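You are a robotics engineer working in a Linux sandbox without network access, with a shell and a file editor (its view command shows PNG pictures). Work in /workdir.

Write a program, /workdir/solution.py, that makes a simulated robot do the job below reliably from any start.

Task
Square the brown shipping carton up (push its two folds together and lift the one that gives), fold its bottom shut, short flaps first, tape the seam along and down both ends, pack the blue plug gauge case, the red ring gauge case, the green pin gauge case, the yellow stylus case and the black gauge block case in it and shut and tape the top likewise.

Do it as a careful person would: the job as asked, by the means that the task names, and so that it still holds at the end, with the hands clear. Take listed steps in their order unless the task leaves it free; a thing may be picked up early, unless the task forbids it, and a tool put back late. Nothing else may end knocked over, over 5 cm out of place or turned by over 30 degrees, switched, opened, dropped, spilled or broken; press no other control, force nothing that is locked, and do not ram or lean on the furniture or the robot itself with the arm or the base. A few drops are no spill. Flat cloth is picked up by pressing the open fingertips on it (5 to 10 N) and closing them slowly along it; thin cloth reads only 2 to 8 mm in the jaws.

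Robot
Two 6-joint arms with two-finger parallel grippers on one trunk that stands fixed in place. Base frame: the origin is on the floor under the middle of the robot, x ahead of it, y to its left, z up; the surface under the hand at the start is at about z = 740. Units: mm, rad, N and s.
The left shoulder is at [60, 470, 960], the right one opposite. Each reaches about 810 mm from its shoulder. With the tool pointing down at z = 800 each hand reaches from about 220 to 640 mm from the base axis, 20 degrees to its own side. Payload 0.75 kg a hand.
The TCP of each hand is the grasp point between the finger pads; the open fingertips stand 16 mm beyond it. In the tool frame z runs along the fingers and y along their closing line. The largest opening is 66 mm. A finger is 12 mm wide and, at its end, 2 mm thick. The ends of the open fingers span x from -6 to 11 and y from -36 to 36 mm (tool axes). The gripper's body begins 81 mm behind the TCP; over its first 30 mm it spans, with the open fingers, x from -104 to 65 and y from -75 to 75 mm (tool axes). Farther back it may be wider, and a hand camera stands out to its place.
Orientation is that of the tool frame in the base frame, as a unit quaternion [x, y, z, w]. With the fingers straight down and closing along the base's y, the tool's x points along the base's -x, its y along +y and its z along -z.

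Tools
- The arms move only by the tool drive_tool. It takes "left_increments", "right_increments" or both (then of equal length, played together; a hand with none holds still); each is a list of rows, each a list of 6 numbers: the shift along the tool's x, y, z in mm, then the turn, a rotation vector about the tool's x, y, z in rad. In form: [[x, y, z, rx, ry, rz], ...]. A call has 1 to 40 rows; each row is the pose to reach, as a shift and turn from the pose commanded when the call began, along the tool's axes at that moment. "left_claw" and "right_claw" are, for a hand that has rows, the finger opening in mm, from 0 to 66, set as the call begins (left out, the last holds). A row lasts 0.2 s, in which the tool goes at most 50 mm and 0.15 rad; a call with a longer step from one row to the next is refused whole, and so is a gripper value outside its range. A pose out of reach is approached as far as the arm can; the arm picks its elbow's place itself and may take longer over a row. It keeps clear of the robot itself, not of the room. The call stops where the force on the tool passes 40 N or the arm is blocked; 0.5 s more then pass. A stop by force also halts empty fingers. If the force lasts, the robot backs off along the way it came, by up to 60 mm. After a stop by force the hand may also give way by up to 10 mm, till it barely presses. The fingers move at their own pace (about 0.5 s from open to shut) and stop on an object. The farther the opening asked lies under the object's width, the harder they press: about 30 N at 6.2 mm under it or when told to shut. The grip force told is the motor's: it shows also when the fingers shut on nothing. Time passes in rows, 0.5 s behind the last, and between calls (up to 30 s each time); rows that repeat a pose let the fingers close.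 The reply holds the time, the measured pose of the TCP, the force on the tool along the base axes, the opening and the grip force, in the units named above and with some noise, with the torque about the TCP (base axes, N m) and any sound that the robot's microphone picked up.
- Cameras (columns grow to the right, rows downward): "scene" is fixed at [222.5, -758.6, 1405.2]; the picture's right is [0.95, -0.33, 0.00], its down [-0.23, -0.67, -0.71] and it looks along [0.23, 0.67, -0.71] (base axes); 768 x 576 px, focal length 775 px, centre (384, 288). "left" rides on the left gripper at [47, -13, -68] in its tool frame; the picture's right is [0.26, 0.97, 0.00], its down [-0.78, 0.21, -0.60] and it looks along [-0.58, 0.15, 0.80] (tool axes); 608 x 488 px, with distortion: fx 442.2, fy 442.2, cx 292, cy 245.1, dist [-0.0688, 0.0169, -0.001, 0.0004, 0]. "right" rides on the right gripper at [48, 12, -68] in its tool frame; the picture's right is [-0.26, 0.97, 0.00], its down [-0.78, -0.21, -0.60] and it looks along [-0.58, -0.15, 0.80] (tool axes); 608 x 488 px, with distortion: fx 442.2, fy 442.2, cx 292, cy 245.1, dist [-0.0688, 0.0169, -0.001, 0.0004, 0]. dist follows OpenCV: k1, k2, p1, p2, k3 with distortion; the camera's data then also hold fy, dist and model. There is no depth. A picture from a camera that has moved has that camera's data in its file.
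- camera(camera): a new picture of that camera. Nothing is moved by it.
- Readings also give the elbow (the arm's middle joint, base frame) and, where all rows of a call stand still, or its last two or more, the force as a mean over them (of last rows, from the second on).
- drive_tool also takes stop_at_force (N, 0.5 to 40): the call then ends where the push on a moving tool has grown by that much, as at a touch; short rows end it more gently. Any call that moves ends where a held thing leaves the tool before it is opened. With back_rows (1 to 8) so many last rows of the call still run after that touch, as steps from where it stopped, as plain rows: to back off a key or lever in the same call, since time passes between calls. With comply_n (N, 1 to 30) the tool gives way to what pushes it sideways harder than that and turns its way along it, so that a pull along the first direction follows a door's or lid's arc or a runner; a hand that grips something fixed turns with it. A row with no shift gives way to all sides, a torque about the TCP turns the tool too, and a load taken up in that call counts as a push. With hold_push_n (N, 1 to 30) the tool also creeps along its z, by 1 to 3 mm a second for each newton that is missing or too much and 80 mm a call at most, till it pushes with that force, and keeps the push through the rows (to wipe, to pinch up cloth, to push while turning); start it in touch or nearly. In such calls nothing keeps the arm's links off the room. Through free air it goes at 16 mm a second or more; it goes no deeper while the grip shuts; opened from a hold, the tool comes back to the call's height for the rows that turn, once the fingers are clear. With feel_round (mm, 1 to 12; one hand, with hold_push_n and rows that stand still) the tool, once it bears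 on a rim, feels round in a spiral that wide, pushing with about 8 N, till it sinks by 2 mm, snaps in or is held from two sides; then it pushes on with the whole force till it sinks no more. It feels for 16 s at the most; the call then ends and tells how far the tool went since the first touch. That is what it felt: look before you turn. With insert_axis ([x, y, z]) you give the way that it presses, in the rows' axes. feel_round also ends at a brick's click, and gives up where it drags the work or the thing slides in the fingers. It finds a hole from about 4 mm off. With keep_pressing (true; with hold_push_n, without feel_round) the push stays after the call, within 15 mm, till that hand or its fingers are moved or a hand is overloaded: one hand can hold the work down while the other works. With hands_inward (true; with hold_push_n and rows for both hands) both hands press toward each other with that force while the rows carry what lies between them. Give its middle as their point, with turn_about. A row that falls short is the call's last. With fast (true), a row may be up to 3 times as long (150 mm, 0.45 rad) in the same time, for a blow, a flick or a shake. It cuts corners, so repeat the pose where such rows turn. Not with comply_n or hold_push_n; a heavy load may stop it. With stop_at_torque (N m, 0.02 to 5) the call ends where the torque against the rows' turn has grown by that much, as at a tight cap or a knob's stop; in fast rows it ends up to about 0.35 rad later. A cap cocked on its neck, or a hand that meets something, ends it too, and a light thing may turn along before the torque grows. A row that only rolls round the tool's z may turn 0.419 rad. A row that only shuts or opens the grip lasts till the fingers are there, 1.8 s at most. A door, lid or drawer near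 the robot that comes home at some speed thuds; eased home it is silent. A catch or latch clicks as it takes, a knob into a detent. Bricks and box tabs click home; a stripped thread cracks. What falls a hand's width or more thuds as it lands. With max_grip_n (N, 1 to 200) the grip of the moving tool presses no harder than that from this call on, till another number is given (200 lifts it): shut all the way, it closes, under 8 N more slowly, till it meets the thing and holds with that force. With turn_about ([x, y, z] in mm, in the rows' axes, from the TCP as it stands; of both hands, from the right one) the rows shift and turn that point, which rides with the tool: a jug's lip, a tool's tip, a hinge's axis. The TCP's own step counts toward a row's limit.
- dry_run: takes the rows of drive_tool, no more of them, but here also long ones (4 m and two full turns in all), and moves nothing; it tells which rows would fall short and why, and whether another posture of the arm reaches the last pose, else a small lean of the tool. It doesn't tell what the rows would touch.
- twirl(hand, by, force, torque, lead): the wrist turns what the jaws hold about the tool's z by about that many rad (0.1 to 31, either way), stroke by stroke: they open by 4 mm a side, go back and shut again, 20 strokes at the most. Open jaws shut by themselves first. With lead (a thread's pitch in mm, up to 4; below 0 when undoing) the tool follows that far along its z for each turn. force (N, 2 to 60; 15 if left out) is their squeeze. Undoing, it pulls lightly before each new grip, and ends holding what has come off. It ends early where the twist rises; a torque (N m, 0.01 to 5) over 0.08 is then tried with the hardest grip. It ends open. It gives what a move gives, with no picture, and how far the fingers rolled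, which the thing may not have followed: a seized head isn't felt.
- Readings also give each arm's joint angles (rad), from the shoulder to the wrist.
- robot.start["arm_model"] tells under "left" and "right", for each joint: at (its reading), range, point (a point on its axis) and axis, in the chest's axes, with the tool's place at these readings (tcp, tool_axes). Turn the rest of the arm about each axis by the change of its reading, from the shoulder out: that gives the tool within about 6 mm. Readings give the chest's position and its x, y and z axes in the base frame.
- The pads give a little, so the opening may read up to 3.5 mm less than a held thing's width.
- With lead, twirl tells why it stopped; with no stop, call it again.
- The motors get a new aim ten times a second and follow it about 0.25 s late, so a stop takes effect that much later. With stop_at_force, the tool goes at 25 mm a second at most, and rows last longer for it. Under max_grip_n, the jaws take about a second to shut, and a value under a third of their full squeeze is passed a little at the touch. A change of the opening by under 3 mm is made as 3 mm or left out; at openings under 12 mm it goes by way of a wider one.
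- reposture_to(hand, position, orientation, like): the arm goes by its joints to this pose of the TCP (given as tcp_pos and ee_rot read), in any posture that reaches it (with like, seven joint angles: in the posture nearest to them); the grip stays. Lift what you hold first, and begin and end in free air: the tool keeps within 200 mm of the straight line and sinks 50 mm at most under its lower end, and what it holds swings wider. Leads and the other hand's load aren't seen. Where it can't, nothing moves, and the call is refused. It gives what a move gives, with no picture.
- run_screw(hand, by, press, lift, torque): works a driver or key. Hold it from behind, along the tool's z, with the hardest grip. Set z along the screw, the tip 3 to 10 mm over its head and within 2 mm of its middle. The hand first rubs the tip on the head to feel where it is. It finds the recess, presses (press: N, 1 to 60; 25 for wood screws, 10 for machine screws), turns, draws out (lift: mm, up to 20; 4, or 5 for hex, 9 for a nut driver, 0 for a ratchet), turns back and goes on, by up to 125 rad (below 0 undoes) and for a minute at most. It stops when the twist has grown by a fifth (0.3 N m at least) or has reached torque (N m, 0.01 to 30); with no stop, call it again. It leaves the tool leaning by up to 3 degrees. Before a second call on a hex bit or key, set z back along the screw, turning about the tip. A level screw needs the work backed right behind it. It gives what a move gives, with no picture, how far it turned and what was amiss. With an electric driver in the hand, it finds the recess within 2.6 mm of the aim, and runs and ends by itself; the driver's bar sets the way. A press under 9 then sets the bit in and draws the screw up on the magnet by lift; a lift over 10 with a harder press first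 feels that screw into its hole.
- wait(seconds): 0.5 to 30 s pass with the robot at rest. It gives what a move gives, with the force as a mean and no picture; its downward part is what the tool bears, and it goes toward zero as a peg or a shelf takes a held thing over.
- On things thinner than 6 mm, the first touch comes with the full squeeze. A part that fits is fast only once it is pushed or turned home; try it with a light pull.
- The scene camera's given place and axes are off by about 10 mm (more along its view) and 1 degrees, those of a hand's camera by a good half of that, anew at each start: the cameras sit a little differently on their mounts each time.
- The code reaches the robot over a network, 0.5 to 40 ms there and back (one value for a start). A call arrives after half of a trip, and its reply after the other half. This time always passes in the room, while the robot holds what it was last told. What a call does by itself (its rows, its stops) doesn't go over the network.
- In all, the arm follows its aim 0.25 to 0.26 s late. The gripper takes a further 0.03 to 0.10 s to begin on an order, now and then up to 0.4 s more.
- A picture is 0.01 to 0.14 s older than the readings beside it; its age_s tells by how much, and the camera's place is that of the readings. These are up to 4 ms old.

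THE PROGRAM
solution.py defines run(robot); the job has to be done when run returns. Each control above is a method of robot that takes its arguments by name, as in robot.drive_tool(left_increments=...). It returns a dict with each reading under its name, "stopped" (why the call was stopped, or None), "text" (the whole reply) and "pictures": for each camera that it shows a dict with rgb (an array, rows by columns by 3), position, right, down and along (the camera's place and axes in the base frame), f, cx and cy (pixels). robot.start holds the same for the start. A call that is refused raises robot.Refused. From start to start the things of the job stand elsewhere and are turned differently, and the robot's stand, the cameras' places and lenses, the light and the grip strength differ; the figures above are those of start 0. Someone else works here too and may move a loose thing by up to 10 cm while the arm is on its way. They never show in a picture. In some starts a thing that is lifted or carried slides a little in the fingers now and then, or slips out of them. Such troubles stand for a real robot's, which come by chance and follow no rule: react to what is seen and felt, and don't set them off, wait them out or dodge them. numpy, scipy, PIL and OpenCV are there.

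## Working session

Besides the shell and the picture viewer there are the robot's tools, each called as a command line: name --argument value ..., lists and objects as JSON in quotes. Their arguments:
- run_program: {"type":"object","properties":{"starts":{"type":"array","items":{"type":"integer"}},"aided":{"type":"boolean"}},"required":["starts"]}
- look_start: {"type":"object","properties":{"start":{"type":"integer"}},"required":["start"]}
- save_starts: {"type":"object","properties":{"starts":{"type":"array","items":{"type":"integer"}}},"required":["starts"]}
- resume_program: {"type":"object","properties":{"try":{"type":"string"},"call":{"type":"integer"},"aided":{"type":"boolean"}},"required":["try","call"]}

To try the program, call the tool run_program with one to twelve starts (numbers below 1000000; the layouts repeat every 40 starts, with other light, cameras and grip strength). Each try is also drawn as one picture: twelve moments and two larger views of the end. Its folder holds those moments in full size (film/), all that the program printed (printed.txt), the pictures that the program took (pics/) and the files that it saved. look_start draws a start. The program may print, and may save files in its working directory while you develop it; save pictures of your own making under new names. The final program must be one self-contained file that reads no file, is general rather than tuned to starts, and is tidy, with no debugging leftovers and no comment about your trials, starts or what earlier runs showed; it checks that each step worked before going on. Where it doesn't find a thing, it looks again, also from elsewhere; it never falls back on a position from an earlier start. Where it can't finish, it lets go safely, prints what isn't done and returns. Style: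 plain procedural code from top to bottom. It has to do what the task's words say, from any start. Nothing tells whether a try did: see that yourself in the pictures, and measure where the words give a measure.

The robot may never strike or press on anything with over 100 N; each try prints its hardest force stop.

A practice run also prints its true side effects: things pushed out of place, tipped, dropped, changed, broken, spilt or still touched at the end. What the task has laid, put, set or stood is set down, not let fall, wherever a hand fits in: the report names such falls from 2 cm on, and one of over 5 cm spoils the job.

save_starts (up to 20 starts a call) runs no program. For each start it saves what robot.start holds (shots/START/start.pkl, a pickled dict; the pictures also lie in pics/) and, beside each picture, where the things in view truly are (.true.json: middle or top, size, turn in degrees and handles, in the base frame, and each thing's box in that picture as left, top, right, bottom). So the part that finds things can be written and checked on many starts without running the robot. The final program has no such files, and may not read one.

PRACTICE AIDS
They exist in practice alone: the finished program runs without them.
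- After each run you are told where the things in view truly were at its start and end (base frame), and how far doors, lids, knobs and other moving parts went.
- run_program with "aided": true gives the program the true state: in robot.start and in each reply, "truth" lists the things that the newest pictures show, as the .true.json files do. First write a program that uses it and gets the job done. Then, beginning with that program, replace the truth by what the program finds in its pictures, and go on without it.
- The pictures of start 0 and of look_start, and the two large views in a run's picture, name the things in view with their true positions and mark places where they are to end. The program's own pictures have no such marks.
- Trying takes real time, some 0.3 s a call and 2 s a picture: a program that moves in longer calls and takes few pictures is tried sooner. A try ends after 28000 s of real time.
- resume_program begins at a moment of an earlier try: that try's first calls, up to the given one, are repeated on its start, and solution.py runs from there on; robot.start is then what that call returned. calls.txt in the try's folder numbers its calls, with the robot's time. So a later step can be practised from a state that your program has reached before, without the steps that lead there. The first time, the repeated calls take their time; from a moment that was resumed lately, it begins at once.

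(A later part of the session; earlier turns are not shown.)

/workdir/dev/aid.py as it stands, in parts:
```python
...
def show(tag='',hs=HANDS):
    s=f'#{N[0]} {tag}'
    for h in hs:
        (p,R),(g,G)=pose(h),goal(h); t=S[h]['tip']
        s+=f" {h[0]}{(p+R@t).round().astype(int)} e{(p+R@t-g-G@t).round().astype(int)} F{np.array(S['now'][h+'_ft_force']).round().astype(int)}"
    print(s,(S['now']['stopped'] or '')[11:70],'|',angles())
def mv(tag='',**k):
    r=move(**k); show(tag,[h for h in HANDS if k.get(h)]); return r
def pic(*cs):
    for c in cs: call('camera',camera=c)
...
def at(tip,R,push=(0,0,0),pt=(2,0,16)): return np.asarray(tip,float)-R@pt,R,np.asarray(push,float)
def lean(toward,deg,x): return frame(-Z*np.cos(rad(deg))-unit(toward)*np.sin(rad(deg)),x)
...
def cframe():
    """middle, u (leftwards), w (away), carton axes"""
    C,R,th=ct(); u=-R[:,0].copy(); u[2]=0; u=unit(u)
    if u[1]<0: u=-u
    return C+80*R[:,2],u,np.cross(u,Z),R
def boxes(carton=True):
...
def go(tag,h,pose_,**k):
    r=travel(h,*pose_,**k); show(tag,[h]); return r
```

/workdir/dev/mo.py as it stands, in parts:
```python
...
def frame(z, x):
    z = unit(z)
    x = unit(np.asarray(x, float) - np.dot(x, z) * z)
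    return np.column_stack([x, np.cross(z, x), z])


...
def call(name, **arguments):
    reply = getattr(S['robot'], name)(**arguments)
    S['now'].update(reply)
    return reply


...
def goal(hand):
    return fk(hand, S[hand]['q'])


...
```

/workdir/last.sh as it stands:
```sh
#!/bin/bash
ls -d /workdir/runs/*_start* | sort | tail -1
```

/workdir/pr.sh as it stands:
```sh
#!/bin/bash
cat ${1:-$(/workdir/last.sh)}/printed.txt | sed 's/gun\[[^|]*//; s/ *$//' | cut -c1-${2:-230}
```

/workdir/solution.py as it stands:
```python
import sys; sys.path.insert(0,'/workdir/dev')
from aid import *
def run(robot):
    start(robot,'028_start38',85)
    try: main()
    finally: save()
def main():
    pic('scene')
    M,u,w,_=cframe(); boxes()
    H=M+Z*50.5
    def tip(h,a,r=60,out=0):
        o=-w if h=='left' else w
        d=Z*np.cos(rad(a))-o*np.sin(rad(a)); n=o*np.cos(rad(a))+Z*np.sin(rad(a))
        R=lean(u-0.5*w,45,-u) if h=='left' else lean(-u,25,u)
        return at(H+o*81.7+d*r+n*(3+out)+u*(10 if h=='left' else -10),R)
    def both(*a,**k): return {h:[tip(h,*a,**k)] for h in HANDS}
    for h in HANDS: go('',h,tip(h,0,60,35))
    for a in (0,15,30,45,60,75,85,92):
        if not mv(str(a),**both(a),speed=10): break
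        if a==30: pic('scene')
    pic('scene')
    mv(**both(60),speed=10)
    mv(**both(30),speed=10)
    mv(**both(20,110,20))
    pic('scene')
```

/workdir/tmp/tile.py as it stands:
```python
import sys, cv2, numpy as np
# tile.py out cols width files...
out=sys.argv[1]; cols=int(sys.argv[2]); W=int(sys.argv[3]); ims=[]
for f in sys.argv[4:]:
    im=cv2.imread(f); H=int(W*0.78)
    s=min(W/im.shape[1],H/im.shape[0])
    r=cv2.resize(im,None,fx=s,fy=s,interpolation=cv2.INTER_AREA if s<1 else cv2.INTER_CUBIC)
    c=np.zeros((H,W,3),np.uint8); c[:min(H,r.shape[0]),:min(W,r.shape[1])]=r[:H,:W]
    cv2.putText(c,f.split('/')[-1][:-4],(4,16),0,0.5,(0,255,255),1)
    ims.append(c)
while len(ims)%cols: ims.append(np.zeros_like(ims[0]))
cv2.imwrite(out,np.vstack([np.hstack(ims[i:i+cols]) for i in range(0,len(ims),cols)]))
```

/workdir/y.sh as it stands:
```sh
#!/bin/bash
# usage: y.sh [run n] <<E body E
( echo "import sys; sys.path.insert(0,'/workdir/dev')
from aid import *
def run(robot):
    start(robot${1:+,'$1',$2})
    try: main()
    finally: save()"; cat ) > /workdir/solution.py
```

resume_program --try "runs/028_start38" --call 85 --aided true

```text
start 38: the program ran to its end; ended at 139 s after 16 calls; force stops 1, the hardest at 40 N; side effects: rp carton front bottom is still touched; rp carton back bottom is still touched; picture: runs/029_start38/film.png
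truly, at the start (base frame, mm): brown shipping carton middle [410.0, -100.0, 742.0], turned -90.0 degrees; blue plug gauge case middle [492.0, 206.0, 758.0], turned -90.0 degrees; brown shipping carton inside top [365.0, -100.0, 823.0], turned -90.0 degrees; red ring gauge case middle [512.0, 120.0, 759.0], turned -90.0 degrees; green pin gauge case middle [350.0, 120.0, 760.0], turned -90.0 degrees; yellow stylus case middle [365.0, 206.0, 757.0], turned -90.0 degrees; black gauge block case middle [430.0, 120.0, 758.0], turned -90.0 degrees; grey outgoing tray middle [430.0, 160.0, 748.0], turned -90.0 degrees; brown shipping carton left bottom flap middle [323.0, -65.0, 748.0], turned to 0.0 degrees (shut 90.0, open 0.0); brown shipping carton front bottom flap middle [319.0, -100.0, 742.0], turned to 0.0 degrees (shut 90.0, open 0.0); brown shipping carton left wall middle [410.0, -65.0, 748.0], turned to 2.0 degrees (shut 90.0, open 0.0); brown shipping carton back bottom flap middle [319.0, -260.0, 751.0], turned to 0.0 degrees (shut 90.0, open 0.0); brown shipping carton back wall middle [410.0, -260.0, 751.0], turned to 178.0 degrees (shut 90.0, open 0.0); brown shipping carton right bottom flap middle [323.0, -295.0, 745.0], turned to -0.0 degrees (shut 90.0, open 0.0); brown shipping carton left top flap middle [497.0, -65.0, 748.0], turned to 0.0 degrees (shut 90.0, open 0.0); brown shipping carton front top flap middle [501.0, -100.0, 742.0], turned to 0.0 degrees (shut 90.0, open 0.0)
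truly, at the end (base frame, mm): brown shipping carton middle [320.0, -62.0, 919.0], turned -98.0 degrees; brown shipping carton inside top [400.0, -74.0, 966.0], turned -98.0 degrees; red ring gauge case middle [512.0, 120.0, 759.0], turned -90.0 degrees; green pin gauge case middle [350.0, 120.0, 760.0], turned -90.0 degrees; yellow stylus case middle [365.0, 206.0, 757.0], turned -90.0 degrees; brown shipping carton front bottom flap middle [323.0, -63.0, 1010.0], turned to 7.1 degrees (shut 90.0, open 0.0); brown shipping carton back bottom flap middle [476.0, -84.0, 1014.0], turned to 6.1 degrees (shut 90.0, open 0.0); brown shipping carton left bottom flap middle [411.0, 5.0, 984.0], turned to 67.6 degrees (shut 90.0, open 0.0); brown shipping carton back wall middle [482.0, -85.0, 923.0], turned to 89.9 degrees (shut 90.0, open 0.0); brown shipping carton right bottom flap middle [389.0, -150.0, 976.0], turned to 78.3 degrees (shut 90.0, open 0.0); brown shipping carton left wall middle [418.0, 42.0, 922.0], turned to 90.1 degrees (shut 90.0, open 0.0); brown shipping carton right wall middle [385.0, -189.0, 920.0], turned to 90.1 degrees (shut 90.0, open 0.0); brown shipping carton front top flap middle [322.0, -62.0, 828.0], turned to -0.4 degrees (shut 90.0, open 0.0); brown shipping carton back top flap middle [484.0, -85.0, 831.0], turned to 0.9 degrees (shut 90.0, open 0.0); brown shipping carton left top flap middle [420.0, 42.0, 834.0], turned to 0.9 degrees (shut 90.0, open 0.0); brown shipping carton right top flap middle [386.0, -188.0, 833.0], turned to 0.6 degrees (shut 90.0, open 0.0)
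truly, parts that move: brown shipping carton left bottom flap turns from 90 (shut) to 0 (open) degrees: 0 at the start, 0 to 117.7 on the way, 67.6 at the end; brown shipping carton front bottom flap turns from 90 (shut) to 0 (open) degrees: 0 at the start, 0 to 7.2 on the way, 7.1 at the end; brown shipping carton left wall turns from 90 (shut) to 0 (open) degrees: 2 at the start, 2 to 91.1 on the way, 90.1 at the end; brown shipping carton back bottom flap turns from 90 (shut) to 0 (open) degrees: 0 at the start, 0 to 7.5 on the way, 6.1 at the end; brown shipping carton back wall turns from 90 (shut) to 0 (open) degrees: 178 at the start, 88.9 to 178 on the way, 89.9 at the end; brown shipping carton right bottom flap turns from 90 (shut) to 0 (open) degrees: -0 at the start, -0 to 139.8 on the way, 78.3 at the end; brown shipping carton left top flap turns from 90 (shut) to 0 (open) degrees: 0 at the start, 0 to 1 on the way, 0.9 at the end; brown shipping carton front top flap turns from 90 (shut) to 0 (open) degrees: 0 at the start, -1.2 to 1.8 on the way, -0.4 at the end
FBF=7 LBF=67 LW=90 RBF=78 M[394 -72 871] r[ 0  0 -5]
#91 30 l[318 -63 979] e[-27 -11   4] F[-22  15   6] r[481 -94 980] e[ 26 -23   5] F[28 -2  6]  | BBF=7 FBF=7 LBF=67 LW=90 RBF=78 M[395 -80 871] r[ 0  0 -8]
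#93 45 l[321 -68 978] e[-38 -16  12] F[-29  21  10] r[ 481 -104  981] e[ 40 -33  14] F[32 -4 10]  | BBF=7 FBF=7 LBF=67 LW=90 RBF=78 M[396 -87 871] r[  0   0 -10]
#96 60 l[323 -72 979] e[-1  0  0] F[ 2 -2  2] r[ 484 -113  983] e[0 0 0] F[3 1 0]  | BBF=6 FBF=6 LBF=67 LW=90 RBF=78 M[398 -94 872] r[  0   0 -11]
#98  l[324 -73 978] e[-45 -21  24] F[-30  18  16] r[ 484 -114  982] e[ 53 -42  27] F[ 30 -12  20]  | BBF=7 FBF=7 LBF=67 LW=90 RBF=78 M[399 -94 871] r[  0   0 -11]
#99  l[327 -59 979] e[-18  -7   3] F[-9  0  2] r[485 -99 980] e[ 30 -28   5] F[  7 -13   2]  | BBF=8 FBF=6 LBF=68 LW=90 RBF=78 M[403 -80 871] r[  0   0 -11]
#100  l[ 324  -56 1027] e[-10  -3  -6] F[-6  5 -4] r[ 484  -88 1031] e[ 18 -17  -2] F[ -1 -11  -3]  | BBF=6 FBF=7 LBF=68 LW=90 RBF=78 M[401 -74 921] r[ 0 -1 -8]
```

```bash
cd /workdir; ./pr.sh | head -9; python3 tmp/tile.py tmp/a.png 2 560 $(./last.sh)/pics/*scene.png
```

```text
#87  l[280 -53 981] e[ 0  0 -1] F[ 0 -2  2]  | LBF=67 LW=88 RBF=78 M[400 -62 871] r[0 0 1]
#88  r[520 -70 982] e[0 1 0] F[-11  -8  -5]  | LBF=67 LW=88 RBF=78 M[400 -62 871] r[0 0 1]
#89 0 l[313 -53 980] e[-3  0 -2] F[-5  6 -1] r[488 -73 980] e[ 3 -2 -2] F[12  6  2]  | BBF=3 FBF=3 LBF=67 LW=91 RBF=78 M[396 -67 871] r[ 0  0 -4]
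#90 15 l[317 -57 979] e[-14  -4  -1] F[-13  10   1] r[482 -82 980] e[ 12 -11  -1] F[18  2  3]  | BBF=6 FBF=7 LBF=67 LW=90 RBF=78 M[394 -72 871] r[ 0  0 -5]
#91 30 l[318 -63 979] e[-27 -11   4] F[-22  15   6] r[481 -94 980] e[ 26 -23   5] F[28 -2  6]  | BBF=7 FBF=7 LBF=67 LW=90 RBF=78 M[395 -80 871] r[ 0  0 -8]
#93 45 l[321 -68 978] e[-38 -16  12] F[-29  21  10] r[ 481 -104  981] e[ 40 -33  14] F[32 -4 10]  | BBF=7 FBF=7 LBF=67 LW=90 RBF=78 M[396 -87 871] r[  0   0 -10]
#96 60 l[323 -72 979] e[-1  0  0] F[ 2 -2  2] r[ 484 -113  983] e[0 0 0] F[3 1 0]  | BBF=6 FBF=6 LBF=67 LW=90 RBF=78 M[398 -94 872] r[  0   0 -11]
#98  l[324 -73 978] e[-45 -21  24] F[-30  18  16] r[ 484 -114  982] e[ 53 -42  27] F[ 30 -12  20]  | BBF=7 FBF=7 LBF=67 LW=90 RBF=78 M[399 -94 871] r[  0   0 -11]
#99  l[327 -59 979] e[-18  -7   3] F[-9  0  2] r[485 -99 980] e[ 30 -28   5] F[  7 -13   2]  | BBF=8 FBF=6 LBF=68 LW=90 RBF=78 M[403 -80 871] r[  0   0 -11]
```

View /workdir/tmp/a.png

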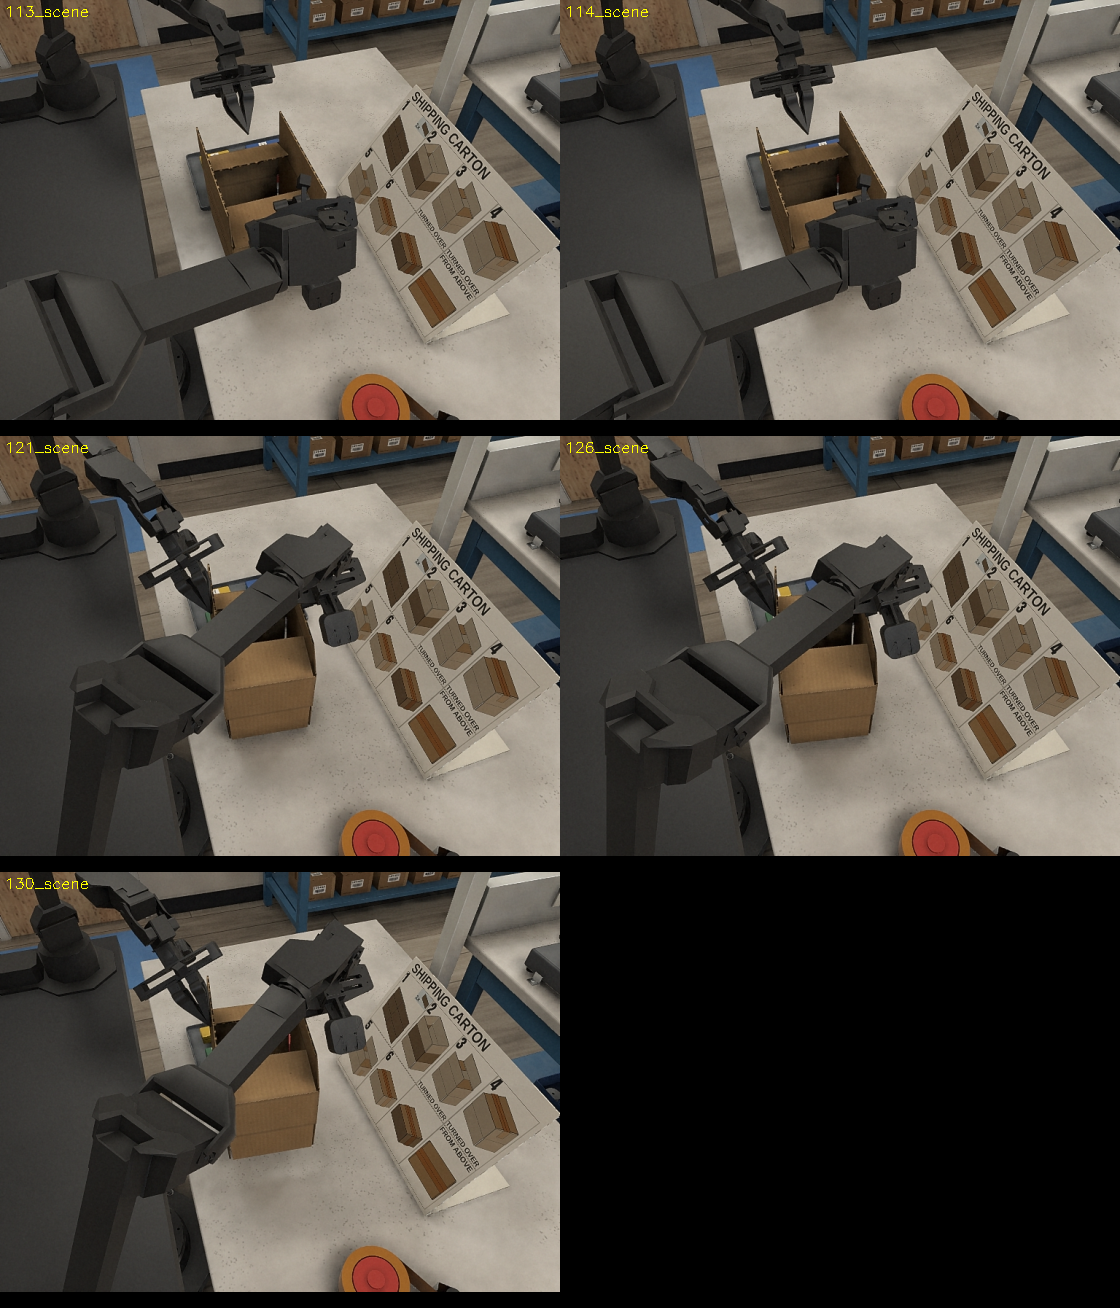

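```bash
cd /workdir
./y.sh 028_start38 61 <<'E'
def main():
    pic('scene')
    M,u,w,_=cframe(); boxes()
    mv(right=[goal('right')],right_claw=66,left=[goal('left')],left_claw=66,hold=2)
    H=M+Z*47
    def tip(h,a,r=48,out=0):
        o=u if h=='left' else -u
        d=Z*np.cos(rad(a))-o*np.sin(rad(a)); n=o*np.cos(rad(a))+Z*np.sin(rad(a))
        t=np.interp(a,[0,90,160],[25,20,12])
        R=frame(-Z-o*np.tan(rad(t))+w*np.tan(rad(20)),-w)
        return at(H+o*116.7+d*r+n*(3+out)+w*20,R,pt=(6,-34*np.sign(R[:,1]@o),16))
    def both(*a,**k): return {h:[tip(h,*a,**k)] for h in HANDS}
    print([ik(h,*tip(h,a)[:2]) for h in HANDS for a in (0,160)])
    for h in HANDS: go('',h,tip(h,0,48,25))
    for a in (0,25,50,75,100,120,140,152,164):
        if not mv(str(a),**both(a),speed=10): break
    pic('scene')
    for a in (140,110,80): mv(**both(a),speed=10)
    mv(**both(20,110))
    pic('scene')
E
```

```text
(no output)
```

resume_program --try "runs/028_start38" --call 61 --aided true

```text
start 38: the program ran to its end; ended at 106 s after 19 calls; force stops 0; side effects: none; picture: runs/030_start38/film.png
truly, at the start (base frame, mm): brown shipping carton middle [410.0, -100.0, 742.0], turned -90.0 degrees; blue plug gauge case middle [492.0, 206.0, 758.0], turned -90.0 degrees; brown shipping carton inside top [365.0, -100.0, 823.0], turned -90.0 degrees; red ring gauge case middle [512.0, 120.0, 759.0], turned -90.0 degrees; green pin gauge case middle [350.0, 120.0, 760.0], turned -90.0 degrees; yellow stylus case middle [365.0, 206.0, 757.0], turned -90.0 degrees; black gauge block case middle [430.0, 120.0, 758.0], turned -90.0 degrees; grey outgoing tray middle [430.0, 160.0, 748.0], turned -90.0 degrees; brown shipping carton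 left bottom flap middle [323.0, -65.0, 748.0], turned to 0.0 degrees (shut 90.0, open 0.0); brown shipping carton front bottom flap middle [319.0, -100.0, 742.0], turned to 0.0 degrees (shut 90.0, open 0.0); brown shipping carton left wall middle [410.0, -65.0, 748.0], turned to 2.0 degrees (shut 90.0, open 0.0); brown shipping carton back bottom flap middle [319.0, -260.0, 751.0], turned to 0.0 degrees (shut 90.0, open 0.0); brown shipping carton back wall middle [410.0, -260.0, 751.0], turned to 178.0 degrees (shut 90.0, open 0.0); brown shipping carton right bottom flap middle [323.0, -295.0, 745.0], turned to -0.0 degrees (shut 90.0, open 0.0); brown shipping carton left top flap middle [497.0, -65.0, 748.0], turned to 0.0 degrees (shut 90.0, open 0.0); brown shipping carton front top flap middle [501.0, -100.0, 742.0], turned to 0.0 degrees (shut 90.0, open 0.0)
truly, at the end (base frame, mm): brown shipping carton middle [318.0, -95.0, 871.0], turned -89.0 degrees; blue plug gauge case middle [492.0, 206.0, 758.0], turned -90.0 degrees; yellow stylus case middle [365.0, 206.0, 757.0], turned -90.0 degrees; brown shipping carton right bottom flap middle [401.0, -172.0, 923.0], turned to 82.8 degrees (shut 90.0, open 0.0); brown shipping carton left bottom flap middle [398.0, -19.0, 925.0], turned to 80.4 degrees (shut 90.0, open 0.0); brown shipping carton back bottom flap middle [481.0, -96.0, 963.0], turned to 1.0 degrees (shut 90.0, open 0.0); brown shipping carton right wall middle [401.0, -213.0, 871.0], turned to 88.9 degrees (shut 90.0, open 0.0); brown shipping carton left wall middle [399.0, 21.0, 871.0], turned to 88.9 degrees (shut 90.0, open 0.0); brown shipping carton front bottom flap middle [319.0, -95.0, 963.0], turned to 1.0 degrees (shut 90.0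, open 0.0); brown shipping carton back wall middle [482.0, -96.0, 871.0], turned to 91.1 degrees (shut 90.0, open 0.0); brown shipping carton right top flap middle [401.0, -212.0, 784.0], turned to 0.6 degrees (shut 90.0, open 0.0); brown shipping carton left top flap middle [399.0, 21.0, 784.0], turned to 0.6 degrees (shut 90.0, open 0.0); brown shipping carton back top flap middle [482.0, -96.0, 780.0], turned to -0.2 degrees (shut 90.0, open 0.0); brown shipping carton front top flap middle [319.0, -95.0, 780.0], turned to 1.1 degrees (shut 90.0, open 0.0); grey outgoing tray middle [430.0, 160.0, 748.0], turned -90.0 degrees; parcel leaflet middle [720.0, -170.0, 873.0], turned -90.0 degrees
truly, parts that move: brown shipping carton left bottom flap turns from 90 (shut) to 0 (open) degrees: 0 at the start, 0 to 155.5 on the way, 80.4 at the end; brown shipping carton front bottom flap turns from 90 (shut) to 0 (open) degrees: 0 at the start, 0 to 1 on the way, 1 at the end; brown shipping carton left wall turns from 90 (shut) to 0 (open) degrees: 2 at the start, 2 to 89.9 on the way, 88.9 at the end; brown shipping carton back bottom flap turns from 90 (shut) to 0 (open) degrees: 0 at the start, 0 to 1 on the way, 1 at the end; brown shipping carton back wall turns from 90 (shut) to 0 (open) degrees: 178 at the start, 90.1 to 178 on the way, 91.1 at the end; brown shipping carton right bottom flap turns from 90 (shut) to 0 (open) degrees: -0 at the start, -0 to 159.7 on the way, 82.8 at the end; brown shipping carton left top flap turns from 90 (shut) to 0 (open) degrees: 0 at the start, 0 to 0.6 on the way, 0.6 at the end; brown shipping carton front top flap turns from 90 (shut) to 0 (open) degrees: 0 at the start, 0 to 3 on the way, 1.1 at the end
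2 -3  5] r[ 428 -203  892] e[1 1 3] F[0 1 6]  | LBF=113 LW=90 RBF=116 M[402 -96 871] r[0 0 1]
#72 140 l[423  15 882] e[ 1 -4  6] F[ 1 -1  6] r[ 428 -211  879] e[1 3 3] F[2 2 6]  | LBF=130 LW=90 RBF=135 M[401 -96 871] r[0 0 1]
#73 152 l[422  23 875] e[ 0 -4  4] F[ 4 -7  3] r[ 427 -219  873] e[0 3 2] F[3 4 4]  | LBF=144 LW=89 RBF=147 M[401 -96 871] r[0 0 1]
#74 164 l[422  32 870] e[-1 -4  3] F[  6 -11   0] r[ 427 -229  868] e[0 3 1] F[3 3 4]  | LBF=156 LW=89 RBF=160 M[400 -95 871] r[0 0 1]
#76  l[422  18 878] e[-1 -1  1] F[-4  6  2] r[ 426 -213  876] e[-1  2  0] F[-4 -1  0]  | LBF=136 LW=89 M[400 -94 871] r[0 0 1]
#77  l[421   5 896] e[-1  0  0] F[ 0  0 -2] r[ 425 -199  895] e[-2  1 -1] F[ 0  0 -3]  | LBF=109 LW=89 M[400 -94 871] r[0 0 1]
#78  l[423   5 919] e[0 0 0] F[ 4 -5 -1] r[ 426 -199  916] e[ 0  0 -3] F[ 0  1 -4]  | LBF=81 LW=89 M[400 -94 871] r[0 0 1]
#79  l[ 423   16 1009] e[ 0  0 -1] F[-1  1 -3] r[ 425 -210 1006] e[-2  1 -4] F[ 0  0 -4]  | LBF=80 LW=89 M[400 -94 871] r[0 0 1]
```

```bash
cd /workdir; ./pr.sh | head -14; python3 tmp/tile.py tmp/a.png 2 500 $(ls $(./last.sh)/pics/*scene.png | tail -2)
```

```text
#63  l[400  83 852] e[0 0 1] F[0 1 0] r[ 466  -94 1030] e[ 0  1 -3] F[4 6 0]  | LW=90 M[401 -98 871] r[0 0 1]
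[array([0.8, 0.3, 1.5, 0. , 0.8, 0.9]), array([ 0.9,  0.6,  1.4, -0.2,  0.8,  1.1]), array([ 0.4, -0. ,  2. ,  0.4,  0.7,  0.2]), array([ 0.6,  0.2,  2. , -0. ,  0.5,  0.6])]
#64  l[421  79 951] e[ 0  0 -2] F[-1  0 -2]  | LW=90 M[401 -98 871] r[0 0 1]
#65  r[ 429 -273  953] e[1 1 0] F[1 2 3]  | LW=90 M[401 -98 871] r[0 0 1]
#66 0 l[422  54 951] e[ 0  1 -2] F[-6  6 -1] r[ 428 -249  952] e[ 0  0 -1] F[-7 -4  0]  | LW=90 M[401 -96 871] r[0 0 1]
#67 25 l[427  39 950] e[ 5  6 -1] F[-5 12  0] r[ 430 -235  951] e[ 3 -7  0] F[-5 -9  1]  | LBF=19 LW=90 RBF=18 M[405 -97 871] r[0 0 1]
#68 50 l[428  22 940] e[5 6 0] F[-6 12  0] r[ 430 -217  942] e[ 4 -6  2] F[-4 -9  3]  | LBF=46 LW=90 RBF=45 M[405 -97 871] r[0 0 1]
#69 75 l[428  10 926] e[5 4 3] F[-5 10  3] r[ 431 -205  927] e[ 4 -4  4] F[-3 -7  3]  | LBF=70 LW=90 RBF=70 M[406 -97 871] r[0 0 1]
#70 100 l[427   5 910] e[4 1 7] F[-4  6  4] r[ 429 -200  907] e[ 3 -1  4] F[ 2 -2  7]  | LBF=92 LW=90 RBF=96 M[404 -97 871] r[0 0 1]
#71 120 l[424   8 893] e[ 1 -1  5] F[ 2 -3  5] r[ 428 -203  892] e[1 1 3] F[0 1 6]  | LBF=113 LW=90 RBF=116 M[402 -96 871] r[0 0 1]
#72 140 l[423  15 882] e[ 1 -4  6] F[ 1 -1  6] r[ 428 -211  879] e[1 3 3] F[2 2 6]  | LBF=130 LW=90 RBF=135 M[401 -96 871] r[0 0 1]
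#73 152 l[422  23 875] e[ 0 -4  4] F[ 4 -7  3] r[ 427 -219  873] e[0 3 2] F[3 4 4]  | LBF=144 LW=89 RBF=147 M[401 -96 871] r[0 0 1]
#74 164 l[422  32 870] e[-1 -4  3] F[  6 -11   0] r[ 427 -229  868] e[0 3 1] F[3 3 4]  | LBF=156 LW=89 RBF=160 M[400 -95 871] r[0 0 1]
#76  l[422  18 878] e[-1 -1  1] F[-4  6  2] r[ 426 -213  876] e[-1  2  0] F[-4 -1  0]  | LBF=136 LW=89 M[400 -94 871] r[0 0 1]
```

View /workdir/tmp/a.png

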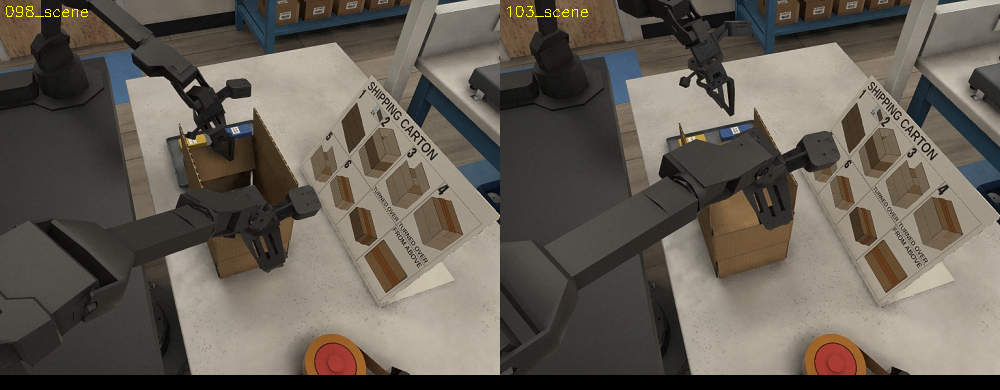

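```bash
cd /workdir; ./y.sh 030_start38 79 <<'E'
def main():
    pic('scene')
    M,u,w,_=cframe(); boxes()
    H=M+Z*47
    def tip(h,a,r=48,out=0):
        o=u if h=='left' else -u
        d=Z*np.cos(rad(a))-o*np.sin(rad(a)); n=o*np.cos(rad(a))+Z*np.sin(rad(a))
        t=np.interp(a,[0,90,160,175],[25,20,12,3])
        R=frame(-Z-o*np.tan(rad(t))+w*np.tan(rad(20)),-w)
        return at(H+o*116.7+d*r+n*(3+out)+w*20,R,pt=(6,-34*np.sign(R[:,1]@o),16))
    def both(*a,**k): return {h:[tip(h,b,**k) for b in a] for h in HANDS}
    mv(**both(60))
    for top,wait in ((164,0),(164,20),(178,0),(178,20)):
        mv(f'{top} {wait}',**both(90,115,140,152,top),speed=10)
        if wait: call('wait',seconds=wait); show()
        mv(**both(140,110,80,60),speed=10)
    call('wait',seconds=25); show()
    mv(**both(20,r=110))
    pic('scene')
E
```

```text
(no output)
```

resume_program --try "runs/030_start38" --call 79 --aided true

```text
start 38: the program ran to its end; ended at 196 s after 15 calls; force stops 0; side effects: none; picture: runs/031_start38/film.png
truly, at the start (base frame, mm): brown shipping carton middle [410.0, -100.0, 742.0], turned -90.0 degrees; blue plug gauge case middle [492.0, 206.0, 758.0], turned -90.0 degrees; brown shipping carton inside top [365.0, -100.0, 823.0], turned -90.0 degrees; red ring gauge case middle [512.0, 120.0, 759.0], turned -90.0 degrees; green pin gauge case middle [350.0, 120.0, 760.0], turned -90.0 degrees; yellow stylus case middle [365.0, 206.0, 757.0], turned -90.0 degrees; black gauge block case middle [430.0, 120.0, 758.0], turned -90.0 degrees; grey outgoing tray middle [430.0, 160.0, 748.0], turned -90.0 degrees; brown shipping carton left bottom flap middle [323.0, -65.0, 748.0], turned to 0.0 degrees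 (shut 90.0, open 0.0); brown shipping carton front bottom flap middle [319.0, -100.0, 742.0], turned to 0.0 degrees (shut 90.0, open 0.0); brown shipping carton left wall middle [410.0, -65.0, 748.0], turned to 2.0 degrees (shut 90.0, open 0.0); brown shipping carton back bottom flap middle [319.0, -260.0, 751.0], turned to 0.0 degrees (shut 90.0, open 0.0); brown shipping carton back wall middle [410.0, -260.0, 751.0], turned to 178.0 degrees (shut 90.0, open 0.0); brown shipping carton right bottom flap middle [323.0, -295.0, 745.0], turned to -0.0 degrees (shut 90.0, open 0.0); brown shipping carton left top flap middle [497.0, -65.0, 748.0], turned to 0.0 degrees (shut 90.0, open 0.0); brown shipping carton front top flap middle [501.0, -100.0, 742.0], turned to 0.0 degrees (shut 90.0, open 0.0)
truly, at the end (base frame, mm): brown shipping carton middle [313.0, -92.0, 871.0], turned -89.0 degrees; blue plug gauge case middle [492.0, 206.0, 758.0], turned -90.0 degrees; yellow stylus case middle [365.0, 206.0, 757.0], turned -90.0 degrees; brown shipping carton right bottom flap middle [399.0, -173.0, 903.0], turned to 112.4 degrees (shut 90.0, open 0.0); brown shipping carton left bottom flap middle [392.0, -14.0, 903.0], turned to 112.5 degrees (shut 90.0, open 0.0); brown shipping carton back bottom flap middle [476.0, -95.0, 963.0], turned to 0.9 degrees (shut 90.0, open 0.0); brown shipping carton right wall middle [398.0, -210.0, 871.0], turned to 87.4 degrees (shut 90.0, open 0.0); brown shipping carton left wall middle [393.0, 23.0, 871.0], turned to 87.4 degrees (shut 90.0, open 0.0); brown shipping carton front bottom flap middle [314.0, -92.0, 963.0], turned to 0.9 degrees (shut 90.0, open 0.0); brown shipping carton back wall middle [477.0, -95.0, 871.0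], turned to 92.6 degrees (shut 90.0, open 0.0); brown shipping carton right top flap middle [398.0, -210.0, 784.0], turned to 0.6 degrees (shut 90.0, open 0.0); brown shipping carton left top flap middle [393.0, 23.0, 784.0], turned to 0.6 degrees (shut 90.0, open 0.0); brown shipping carton back top flap middle [477.0, -95.0, 780.0], turned to 0.3 degrees (shut 90.0, open 0.0); brown shipping carton front top flap middle [314.0, -92.0, 780.0], turned to 1.1 degrees (shut 90.0, open 0.0); grey outgoing tray middle [430.0, 160.0, 748.0], turned -90.0 degrees; parcel leaflet middle [720.0, -170.0, 873.0], turned -90.0 degrees
truly, parts that move: brown shipping carton left bottom flap turns from 90 (shut) to 0 (open) degrees: 0 at the start, 0 to 172 on the way, 112.5 at the end; brown shipping carton front bottom flap turns from 90 (shut) to 0 (open) degrees: 0 at the start, 0 to 1 on the way, 0.9 at the end; brown shipping carton left wall turns from 90 (shut) to 0 (open) degrees: 2 at the start, 2 to 89.9 on the way, 87.4 at the end; brown shipping carton back bottom flap turns from 90 (shut) to 0 (open) degrees: 0 at the start, 0 to 1 on the way, 0.9 at the end; brown shipping carton back wall turns from 90 (shut) to 0 (open) degrees: 178 at the start, 90.1 to 178 on the way, 92.6 at the end; brown shipping carton right bottom flap turns from 90 (shut) to 0 (open) degrees: -0 at the start, -0 to 172 on the way, 112.4 at the end; brown shipping carton left top flap turns from 90 (shut) to 0 (open) degrees: 0 at the start, 0 to 0.6 on the way, 0.6 at the end; brown shipping carton front top flap turns from 90 (shut) to 0 (open) degrees: 0 at the start, 0 to 3 on the way, 1.1 at the end
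 | LBF=96 LW=88 RBF=97 M[398 -92 871] r[0 0 1]
#87 178 0 l[421  48 872] e[-2 -5  2] F[-4  4  1] r[ 424 -237  871] e[-1  3  1] F[-3  0  2]  | LBF=172 LW=88 RBF=172 M[397 -91 871] r[0 0 1]
#88  l[423  14 931] e[ 0 -1 -2] F[ 5 -6 -1] r[ 425 -202  932] e[ 0  1 -2] F[ 1  1 -3]  | LBF=99 LW=88 RBF=100 M[397 -91 871] r[0 0 2]
#89 178 20 l[421  48 873] e[-2 -4  3] F[-4  4  1] r[ 424 -236  870] e[-1  4  0] F[-4  0  0]  | LBF=171 LW=88 RBF=172 M[396 -89 871] r[0 0 2]
#90  l[421  47 872] e[-2 -5  2] F[ 0 -2  3] r[ 426 -236  870] e[1 4 0] F[-2  1  2]  | LBF=171 LW=87 RBF=172 M[396 -90 871] r[0 0 2]
#91  l[422  14 933] e[ 0 -1 -1] F[ 5 -6  0] r[ 425 -201  932] e[ 1  1 -2] F[ 2  2 -4]  | LBF=112 LW=87 RBF=112 M[395 -90 871] r[0 0 1]
#92  l[422  16 937] e[-1  1  3] F[ 1 -2 -2] r[ 426 -202  938] e[2 1 4] F[ 3  1 -1]  | LBF=112 LW=87 RBF=112 M[395 -90 871] r[0 0 1]
#93  l[ 423   19 1009] e[ 1 -1 -2] F[ 0  0 -3] r[ 425 -209 1007] e[ 0 -1 -3] F[-1  1 -4]  | LBF=112 LW=87 RBF=112 M[395 -90 871] r[0 0 1]
```

```bash
cd /workdir; ./pr.sh | head -6
```

```text
#81  l[421  14 933] e[-2 -1 -1] F[ 1 -2  2] r[ 424 -203  931] e[-1  0 -2] F[1 0 3]  | LBF=80 LW=89 RBF=83 M[400 -94 871] r[0 0 1]
#82 164 0 l[421  35 873] e[-1 -6  4] F[-3  2  2] r[ 425 -226  870] e[0 3 1] F[0 0 2]  | LBF=156 LW=89 RBF=157 M[399 -93 871] r[0 0 1]
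#83  l[422  14 933] e[ 0 -1 -1] F[ 5 -7  0] r[ 425 -203  930] e[ 0  0 -3] F[ 1  0 -4]  | LBF=84 LW=89 RBF=86 M[399 -93 871] r[0 0 1]
#84 164 20 l[422  35 874] e[ 0 -6  5] F[-2  0  3] r[ 425 -226  870] e[0 3 1] F[-1  1  3]  | LBF=156 LW=88 RBF=158 M[399 -92 871] r[0 0 1]
#85  l[422  35 872] e[ 0 -5  3] F[-1 -1  4] r[ 424 -227  868] e[-1  2 -1] F[0 1 3]  | LBF=158 LW=88 RBF=160 M[398 -92 871] r[0 0 1]
#86  l[423  14 933] e[ 1 -1 -1] F[ 5 -8  0] r[ 424 -202  930] e[-1  0 -3] F[ 0  1 -4]  | LBF=96 LW=88 RBF=97 M[398 -92 871] r[0 0 1]
```

```bash
cd /workdir
./y.sh 031_start38 94 <<'E'
def main():
    pic('scene')
    M,u,w,_=cframe(); boxes()
    mv(right=[goal('right')],right_claw=0,left=[goal('left')],left_claw=0,hold=2)
    H=M+Z*50.5
    def tip(h,a,r=60,out=0):
        o=-w if h=='left' else w
        d=Z*np.cos(rad(a))-o*np.sin(rad(a)); n=o*np.cos(rad(a))+Z*np.sin(rad(a))
        R=lean(u-0.5*w,45,-u) if h=='left' else lean(-u,30,u)
        return at(H+o*81.7+d*r+n*(3+out)+u*(5 if h=='left' else -5),R)
    def both(*a,**k): return {h:[tip(h,b,**k) for b in a] for h in HANDS}
    for h in HANDS: go('',h,tip(h,0,60,35))
    for a in (0,20,45,70,85,95,102):
        if not mv(str(a),**both(a),speed=10): break
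    pic('scene')
    for n in (0,1,2,6):
        if n: mv(**both(70,85,102),speed=10)
        for i in range(n): call('wait',seconds=30)
        show()
        mv(f'after {n}',**both(70,40),speed=10)
    mv(**both(20,r=110,out=20))
    pic('scene')
E
```

```text
(no output)
```

resume_program --try "runs/031_start38" --call 94 --aided true

```text
start 38: the program ran to its end; ended at 503 s after 30 calls; force stops 0; side effects: none; picture: runs/032_start38/film.png
truly, at the start (base frame, mm): brown shipping carton middle [410.0, -100.0, 742.0], turned -90.0 degrees; blue plug gauge case middle [492.0, 206.0, 758.0], turned -90.0 degrees; brown shipping carton inside top [365.0, -100.0, 823.0], turned -90.0 degrees; red ring gauge case middle [512.0, 120.0, 759.0], turned -90.0 degrees; green pin gauge case middle [350.0, 120.0, 760.0], turned -90.0 degrees; yellow stylus case middle [365.0, 206.0, 757.0], turned -90.0 degrees; black gauge block case middle [430.0, 120.0, 758.0], turned -90.0 degrees; grey outgoing tray middle [430.0, 160.0, 748.0], turned -90.0 degrees; brown shipping carton left bottom flap middle [323.0, -65.0, 748.0], turned to 0.0 degrees (shut 90.0, open 0.0); brown shipping carton front bottom flap middle [319.0, -100.0, 742.0], turned to 0.0 degrees (shut 90.0, open 0.0); brown shipping carton left wall middle [410.0, -65.0, 748.0], turned to 2.0 degrees (shut 90.0, open 0.0); brown shipping carton back bottom flap middle [319.0, -260.0, 751.0], turned to 0.0 degrees (shut 90.0, open 0.0); brown shipping carton back wall middle [410.0, -260.0, 751.0], turned to 178.0 degrees (shut 90.0, open 0.0); brown shipping carton right bottom flap middle [323.0, -295.0, 745.0], turned to -0.0 degrees (shut 90.0, open 0.0); brown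 shipping carton left top flap middle [497.0, -65.0, 748.0], turned to 0.0 degrees (shut 90.0, open 0.0); brown shipping carton front top flap middle [501.0, -100.0, 742.0], turned to 0.0 degrees (shut 90.0, open 0.0)
truly, at the end (base frame, mm): brown shipping carton middle [310.0, -87.0, 871.0], turned -97.0 degrees; brown shipping carton inside top [391.0, -97.0, 916.0], turned -97.0 degrees; red ring gauge case middle [512.0, 120.0, 759.0], turned -90.0 degrees; yellow stylus case middle [365.0, 206.0, 757.0], turned -90.0 degrees; black gauge block case middle [430.0, 120.0, 758.0], turned -90.0 degrees; brown shipping carton front bottom flap middle [342.0, -91.0, 946.0], turned to 54.1 degrees (shut 90.0, open 0.0); brown shipping carton back bottom flap middle [439.0, -103.0, 946.0], turned to 54.1 degrees (shut 90.0, open 0.0); brown shipping carton left bottom flap middle [400.0, -20.0, 908.0], turned to 104.3 degrees (shut 90.0, open 0.0); brown shipping carton right bottom flap middle [381.0, -174.0, 908.0], turned to 104.8 degrees (shut 90.0, open 0.0); brown shipping carton back wall middle [472.0, -107.0, 871.0], turned to 90.1 degrees (shut 90.0, open 0.0); brown shipping carton left wall middle [405.0, 19.0, 871.0], turned to 89.9 degrees (shut 90.0, open 0.0); brown shipping carton right wall middle [376.0, -213.0, 871.0], turned to 89.9 degrees (shut 90.0, open 0.0); brown shipping carton front top flap middle [311.0, -87.0, 780.0], turned to 1.9 degrees (shut 90.0, open 0.0); brown shipping carton back top flap middle [472.0, -107.0, 780.0], turned to 0.0 degrees (shut 90.0, open 0.0); brown shipping carton left top flap middle [405.0, 19.0, 784.0], turned to 0.4 degrees (shut 90.0, open 0.0); brown shipping carton right top flap middle [376.0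, -212.0, 784.0], turned to 0.5 degrees (shut 90.0, open 0.0)
truly, parts that move: brown shipping carton left bottom flap turns from 90 (shut) to 0 (open) degrees: 0 at the start, 0 to 172 on the way, 104.3 at the end; brown shipping carton front bottom flap turns from 90 (shut) to 0 (open) degrees: 0 at the start, 0 to 91.5 on the way, 54.1 at the end; brown shipping carton left wall turns from 90 (shut) to 0 (open) degrees: 2 at the start, 2 to 92.3 on the way, 89.9 at the end; brown shipping carton back bottom flap turns from 90 (shut) to 0 (open) degrees: 0 at the start, 0 to 91.5 on the way, 54.1 at the end; brown shipping carton back wall turns from 90 (shut) to 0 (open) degrees: 178 at the start, 87.7 to 178 on the way, 90.1 at the end; brown shipping carton right bottom flap turns from 90 (shut) to 0 (open) degrees: -0 at the start, -0 to 172 on the way, 104.8 at the end; brown shipping carton left top flap turns from 90 (shut) to 0 (open) degrees: 0 at the start, 0 to 0.6 on the way, 0.4 at the end; brown shipping carton front top flap turns from 90 (shut) to 0 (open) degrees: 0 at the start, 0 to 2.1 on the way, 1.9 at the end
 F[ 1 -6 20]  | BBF=91 FBF=91 LBF=106 LW=90 RBF=106 M[393 -98 871] r[ 0  0 -7]
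#113  l[375 -88 926] e[ 2 -3 13] F[-1  0 11] r[422 -93 925] e[ 4  1 13] F[ 0 -3 16]  | BBF=91 FBF=91 LBF=109 LW=90 RBF=108 M[393 -98 871] r[ 0  0 -7]
#114 after 2 l[350 -87 968] e[ 1 -1 -1] F[ 3 -5 -1] r[440 -95 968] e[-1 -1 -2] F[-7 -4 -1]  | BBF=54 FBF=54 LBF=104 LW=90 RBF=105 M[391 -97 871] r[ 0  0 -7]
#115  l[375 -90 926] e[ 3 -4 14] F[ 1 -2 10] r[423 -95 925] e[ 5 -1 13] F[ 2 -8 20]  | BBF=91 FBF=91 LBF=106 LW=90 RBF=106 M[393 -98 871] r[ 0  0 -7]
#121  l[376 -89 926] e[ 3 -3 13] F[ 0  2 11] r[422 -94 925] e[ 5  1 13] F[ 0 -4 15]  | BBF=92 FBF=92 LBF=110 LW=90 RBF=110 M[393 -97 871] r[ 0  0 -7]
#122 after 6 l[350 -87 969] e[ 0 -1  0] F[ 3 -6  0] r[440 -94 969] e[-1  0 -1] F[-7 -4 -1]  | BBF=54 FBF=54 LBF=104 LW=90 RBF=105 M[391 -97 871] r[ 0  0 -7]
#123  l[ 329  -86 1031] e[ 0  1 -2] F[ 0  0 -4] r[ 460  -95 1033] e[-1 -2  0] F[-7 -4 -3]  | BBF=54 FBF=54 LBF=104 LW=90 RBF=105 M[391 -97 871] r[ 0  0 -7]
```

```bash
cd /workdir; ./pr.sh | head -16; python3 tmp/tile.py tmp/a.png 2 500 $(ls $(./last.sh)/pics/*scene.png | tail -2)
```

```text
#96  l[ 424   19 1011] e[1 0 1] F[ 1 -2 -3] r[ 425 -208 1010] e[ 0 -1  0] F[ 4  2 -1]  | LBF=112 LW=87 RBF=112 M[395 -90 871] r[0 0 1]
#97  l[275 -87 981] e[ 0  1 -1] F[ 1 -1  3]  | LBF=112 LW=87 RBF=112 M[395 -90 871] r[0 0 1]
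#98  r[515 -91 983] e[0 1 1] F[-6 -3 -1]  | LBF=112 LW=87 RBF=112 M[395 -90 871] r[0 0 1]
#99 0 l[309 -88 981] e[-2 -1 -1] F[-4  8 -2] r[482 -95 980] e[ 2 -2 -2] F[11  4  1]  | BBF=4 FBF=4 LBF=105 LW=91 RBF=105 M[391 -96 871] r[ 0  0 -4]
#100 20 l[322 -91 980] e[-10  -4   1] F[-9  8  0] r[ 468 -100  977] e[ 8 -6 -2] F[13  4  2]  | BBF=17 FBF=12 LBF=104 LW=92 RBF=105 M[ 394 -102  871] r[ 0  0 -7]
#101 45 l[340 -94 971] e[-13  -8   5] F[-9  6  3] r[ 448 -101  970] e[11 -8  3] F[15  4  2]  | BBF=35 FBF=34 LBF=104 LW=91 RBF=105 M[ 394 -102  871] r[ 0  0 -7]
#102 70 l[357 -94 954] e[-11  -9   9] F[-8  2  4] r[431 -99 952] e[ 9 -5  7] F[12  2  4]  | BBF=62 FBF=60 LBF=104 LW=91 RBF=105 M[ 393 -101  871] r[ 0  0 -7]
#103 85 l[364 -94 940] e[-9 -8 10] F[-2 -4  7] r[426 -98 940] e[ 8 -3 10] F[5 0 7]  | BBF=77 FBF=76 LBF=104 LW=90 RBF=105 M[394 -99 871] r[ 0  0 -7]
#104 95 l[372 -89 928] e[-1 -4  8] F[ 1 -1  6] r[422 -96 926] e[ 5 -2  6] F[ 2 -5 11]  | BBF=91 FBF=90 LBF=104 LW=90 RBF=105 M[394 -98 871] r[ 0  0 -7]
#105 102 l[376 -89 926] e[ 3 -3 14] F[2 0 9] r[423 -96 926] e[ 6 -1 13] F[ 3 -7 21]  | BBF=91 FBF=91 LBF=106 LW=90 RBF=105 M[394 -98 871] r[ 0  0 -8]
#106  l[376 -89 926] e[ 3 -3 14] F[2 0 9] r[423 -96 926] e[ 6 -1 13] F[ 3 -7 21]  | BBF=91 FBF=91 LBF=106 LW=90 RBF=105 M[394 -98 871] r[ 0  0 -8]
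#107 after 0 l[351 -86 967] e[ 1  0 -3] F[ 2 -3 -2] r[441 -94 968] e[ 0  0 -1] F[-6 -4 -2]  | BBF=48 FBF=47 LBF=104 LW=90 RBF=105 M[393 -98 871] r[ 0  0 -7]
#108  l[375 -89 926] e[ 2 -3 14] F[ 2 -2  9] r[422 -95 926] e[ 4 -1 13] F[ 1 -7 19]  | BBF=91 FBF=91 LBF=105 LW=90 RBF=105 M[394 -99 871] r[ 0  0 -7]
#109  l[375 -89 926] e[ 2 -3 13] F[-1  1 12] r[422 -95 925] e[ 4  0 13] F[ 1 -4 17]  | BBF=91 FBF=91 LBF=109 LW=90 RBF=108 M[394 -98 871] r[ 0  0 -7]
#110 after 1 l[351 -87 970] e[ 1 -1  0] F[ 4 -7 -1] r[440 -94 968] e[ 0  0 -1] F[-6 -4 -2]  | BBF=54 FBF=54 LBF=104 LW=90 RBF=105 M[392 -98 871] r[ 0  0 -7]
#111  l[374 -88 926] e[ 2 -3 14] F[ 1  0 10] r[422 -94 926] e[ 4  0 13] F[ 1 -6 20]  | BBF=91 FBF=91 LBF=106 LW=90 RBF=106 M[393 -98 871] r[ 0  0 -7]
```

View /workdir/tmp/a.png

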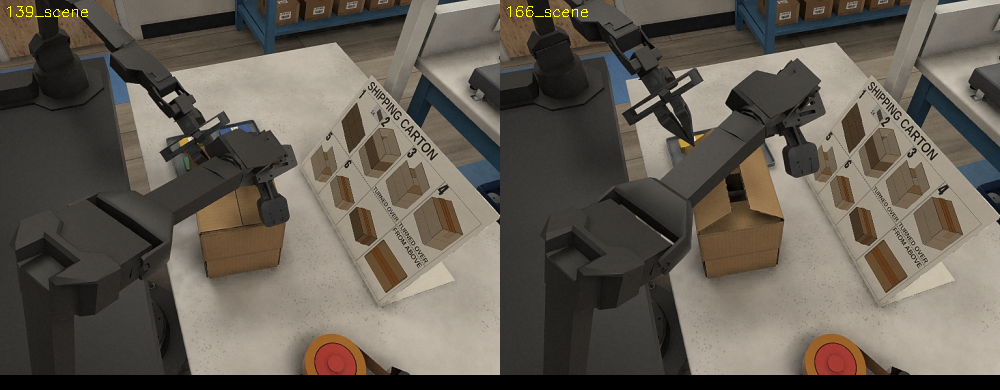

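```bash
cd /workdir
sed -n '/def main/,$p' runs/011_start38/solution.py; ls runs/011_start38/pics | grep png; python3 tmp/tile.py tmp/a.png 3 500 $(ls runs/011_start38/pics/*.png | tail -6)
```

```text
def main(b):
    t=rad(10); D=frame(-Z*np.cos(t)+X*np.sin(t),-X)
    e=look('left',[420,130,960],[410,-200,830])
    b.path(left=[e],right=[([335,-487,880],D)])
    b.pic('right','scene')
    b.fine('right',[335,-487,830],D)
    b.fine('right',[335,-487,768],D,v=15)
    b.claw('right',0,hold=4); print(b.o['right_finger_force'])
    b.by('right',[10,0,60],v=8)
    b.by('right',[30,0,60],v=8)
    b.by('right',[30,0,60],v=8)
    b.by('right',[0,0,100],v=15)
    b.pic('right','left')
    print(b.call('wait',seconds=2)['right_mean force'],b.T['red tape gun'])
    b.go('right',[420,-330,1080],frame(-Z,-X),w=0.06,v=20)
    b.pic('right','left','scene')
    print(b.T['red tape gun'], b.q('right'))
000_left.png
000_right.png
000_scene.png
002_right.png
003_scene.png
017_right.png
018_left.png
022_right.png
023_left.png
024_scene.png
```

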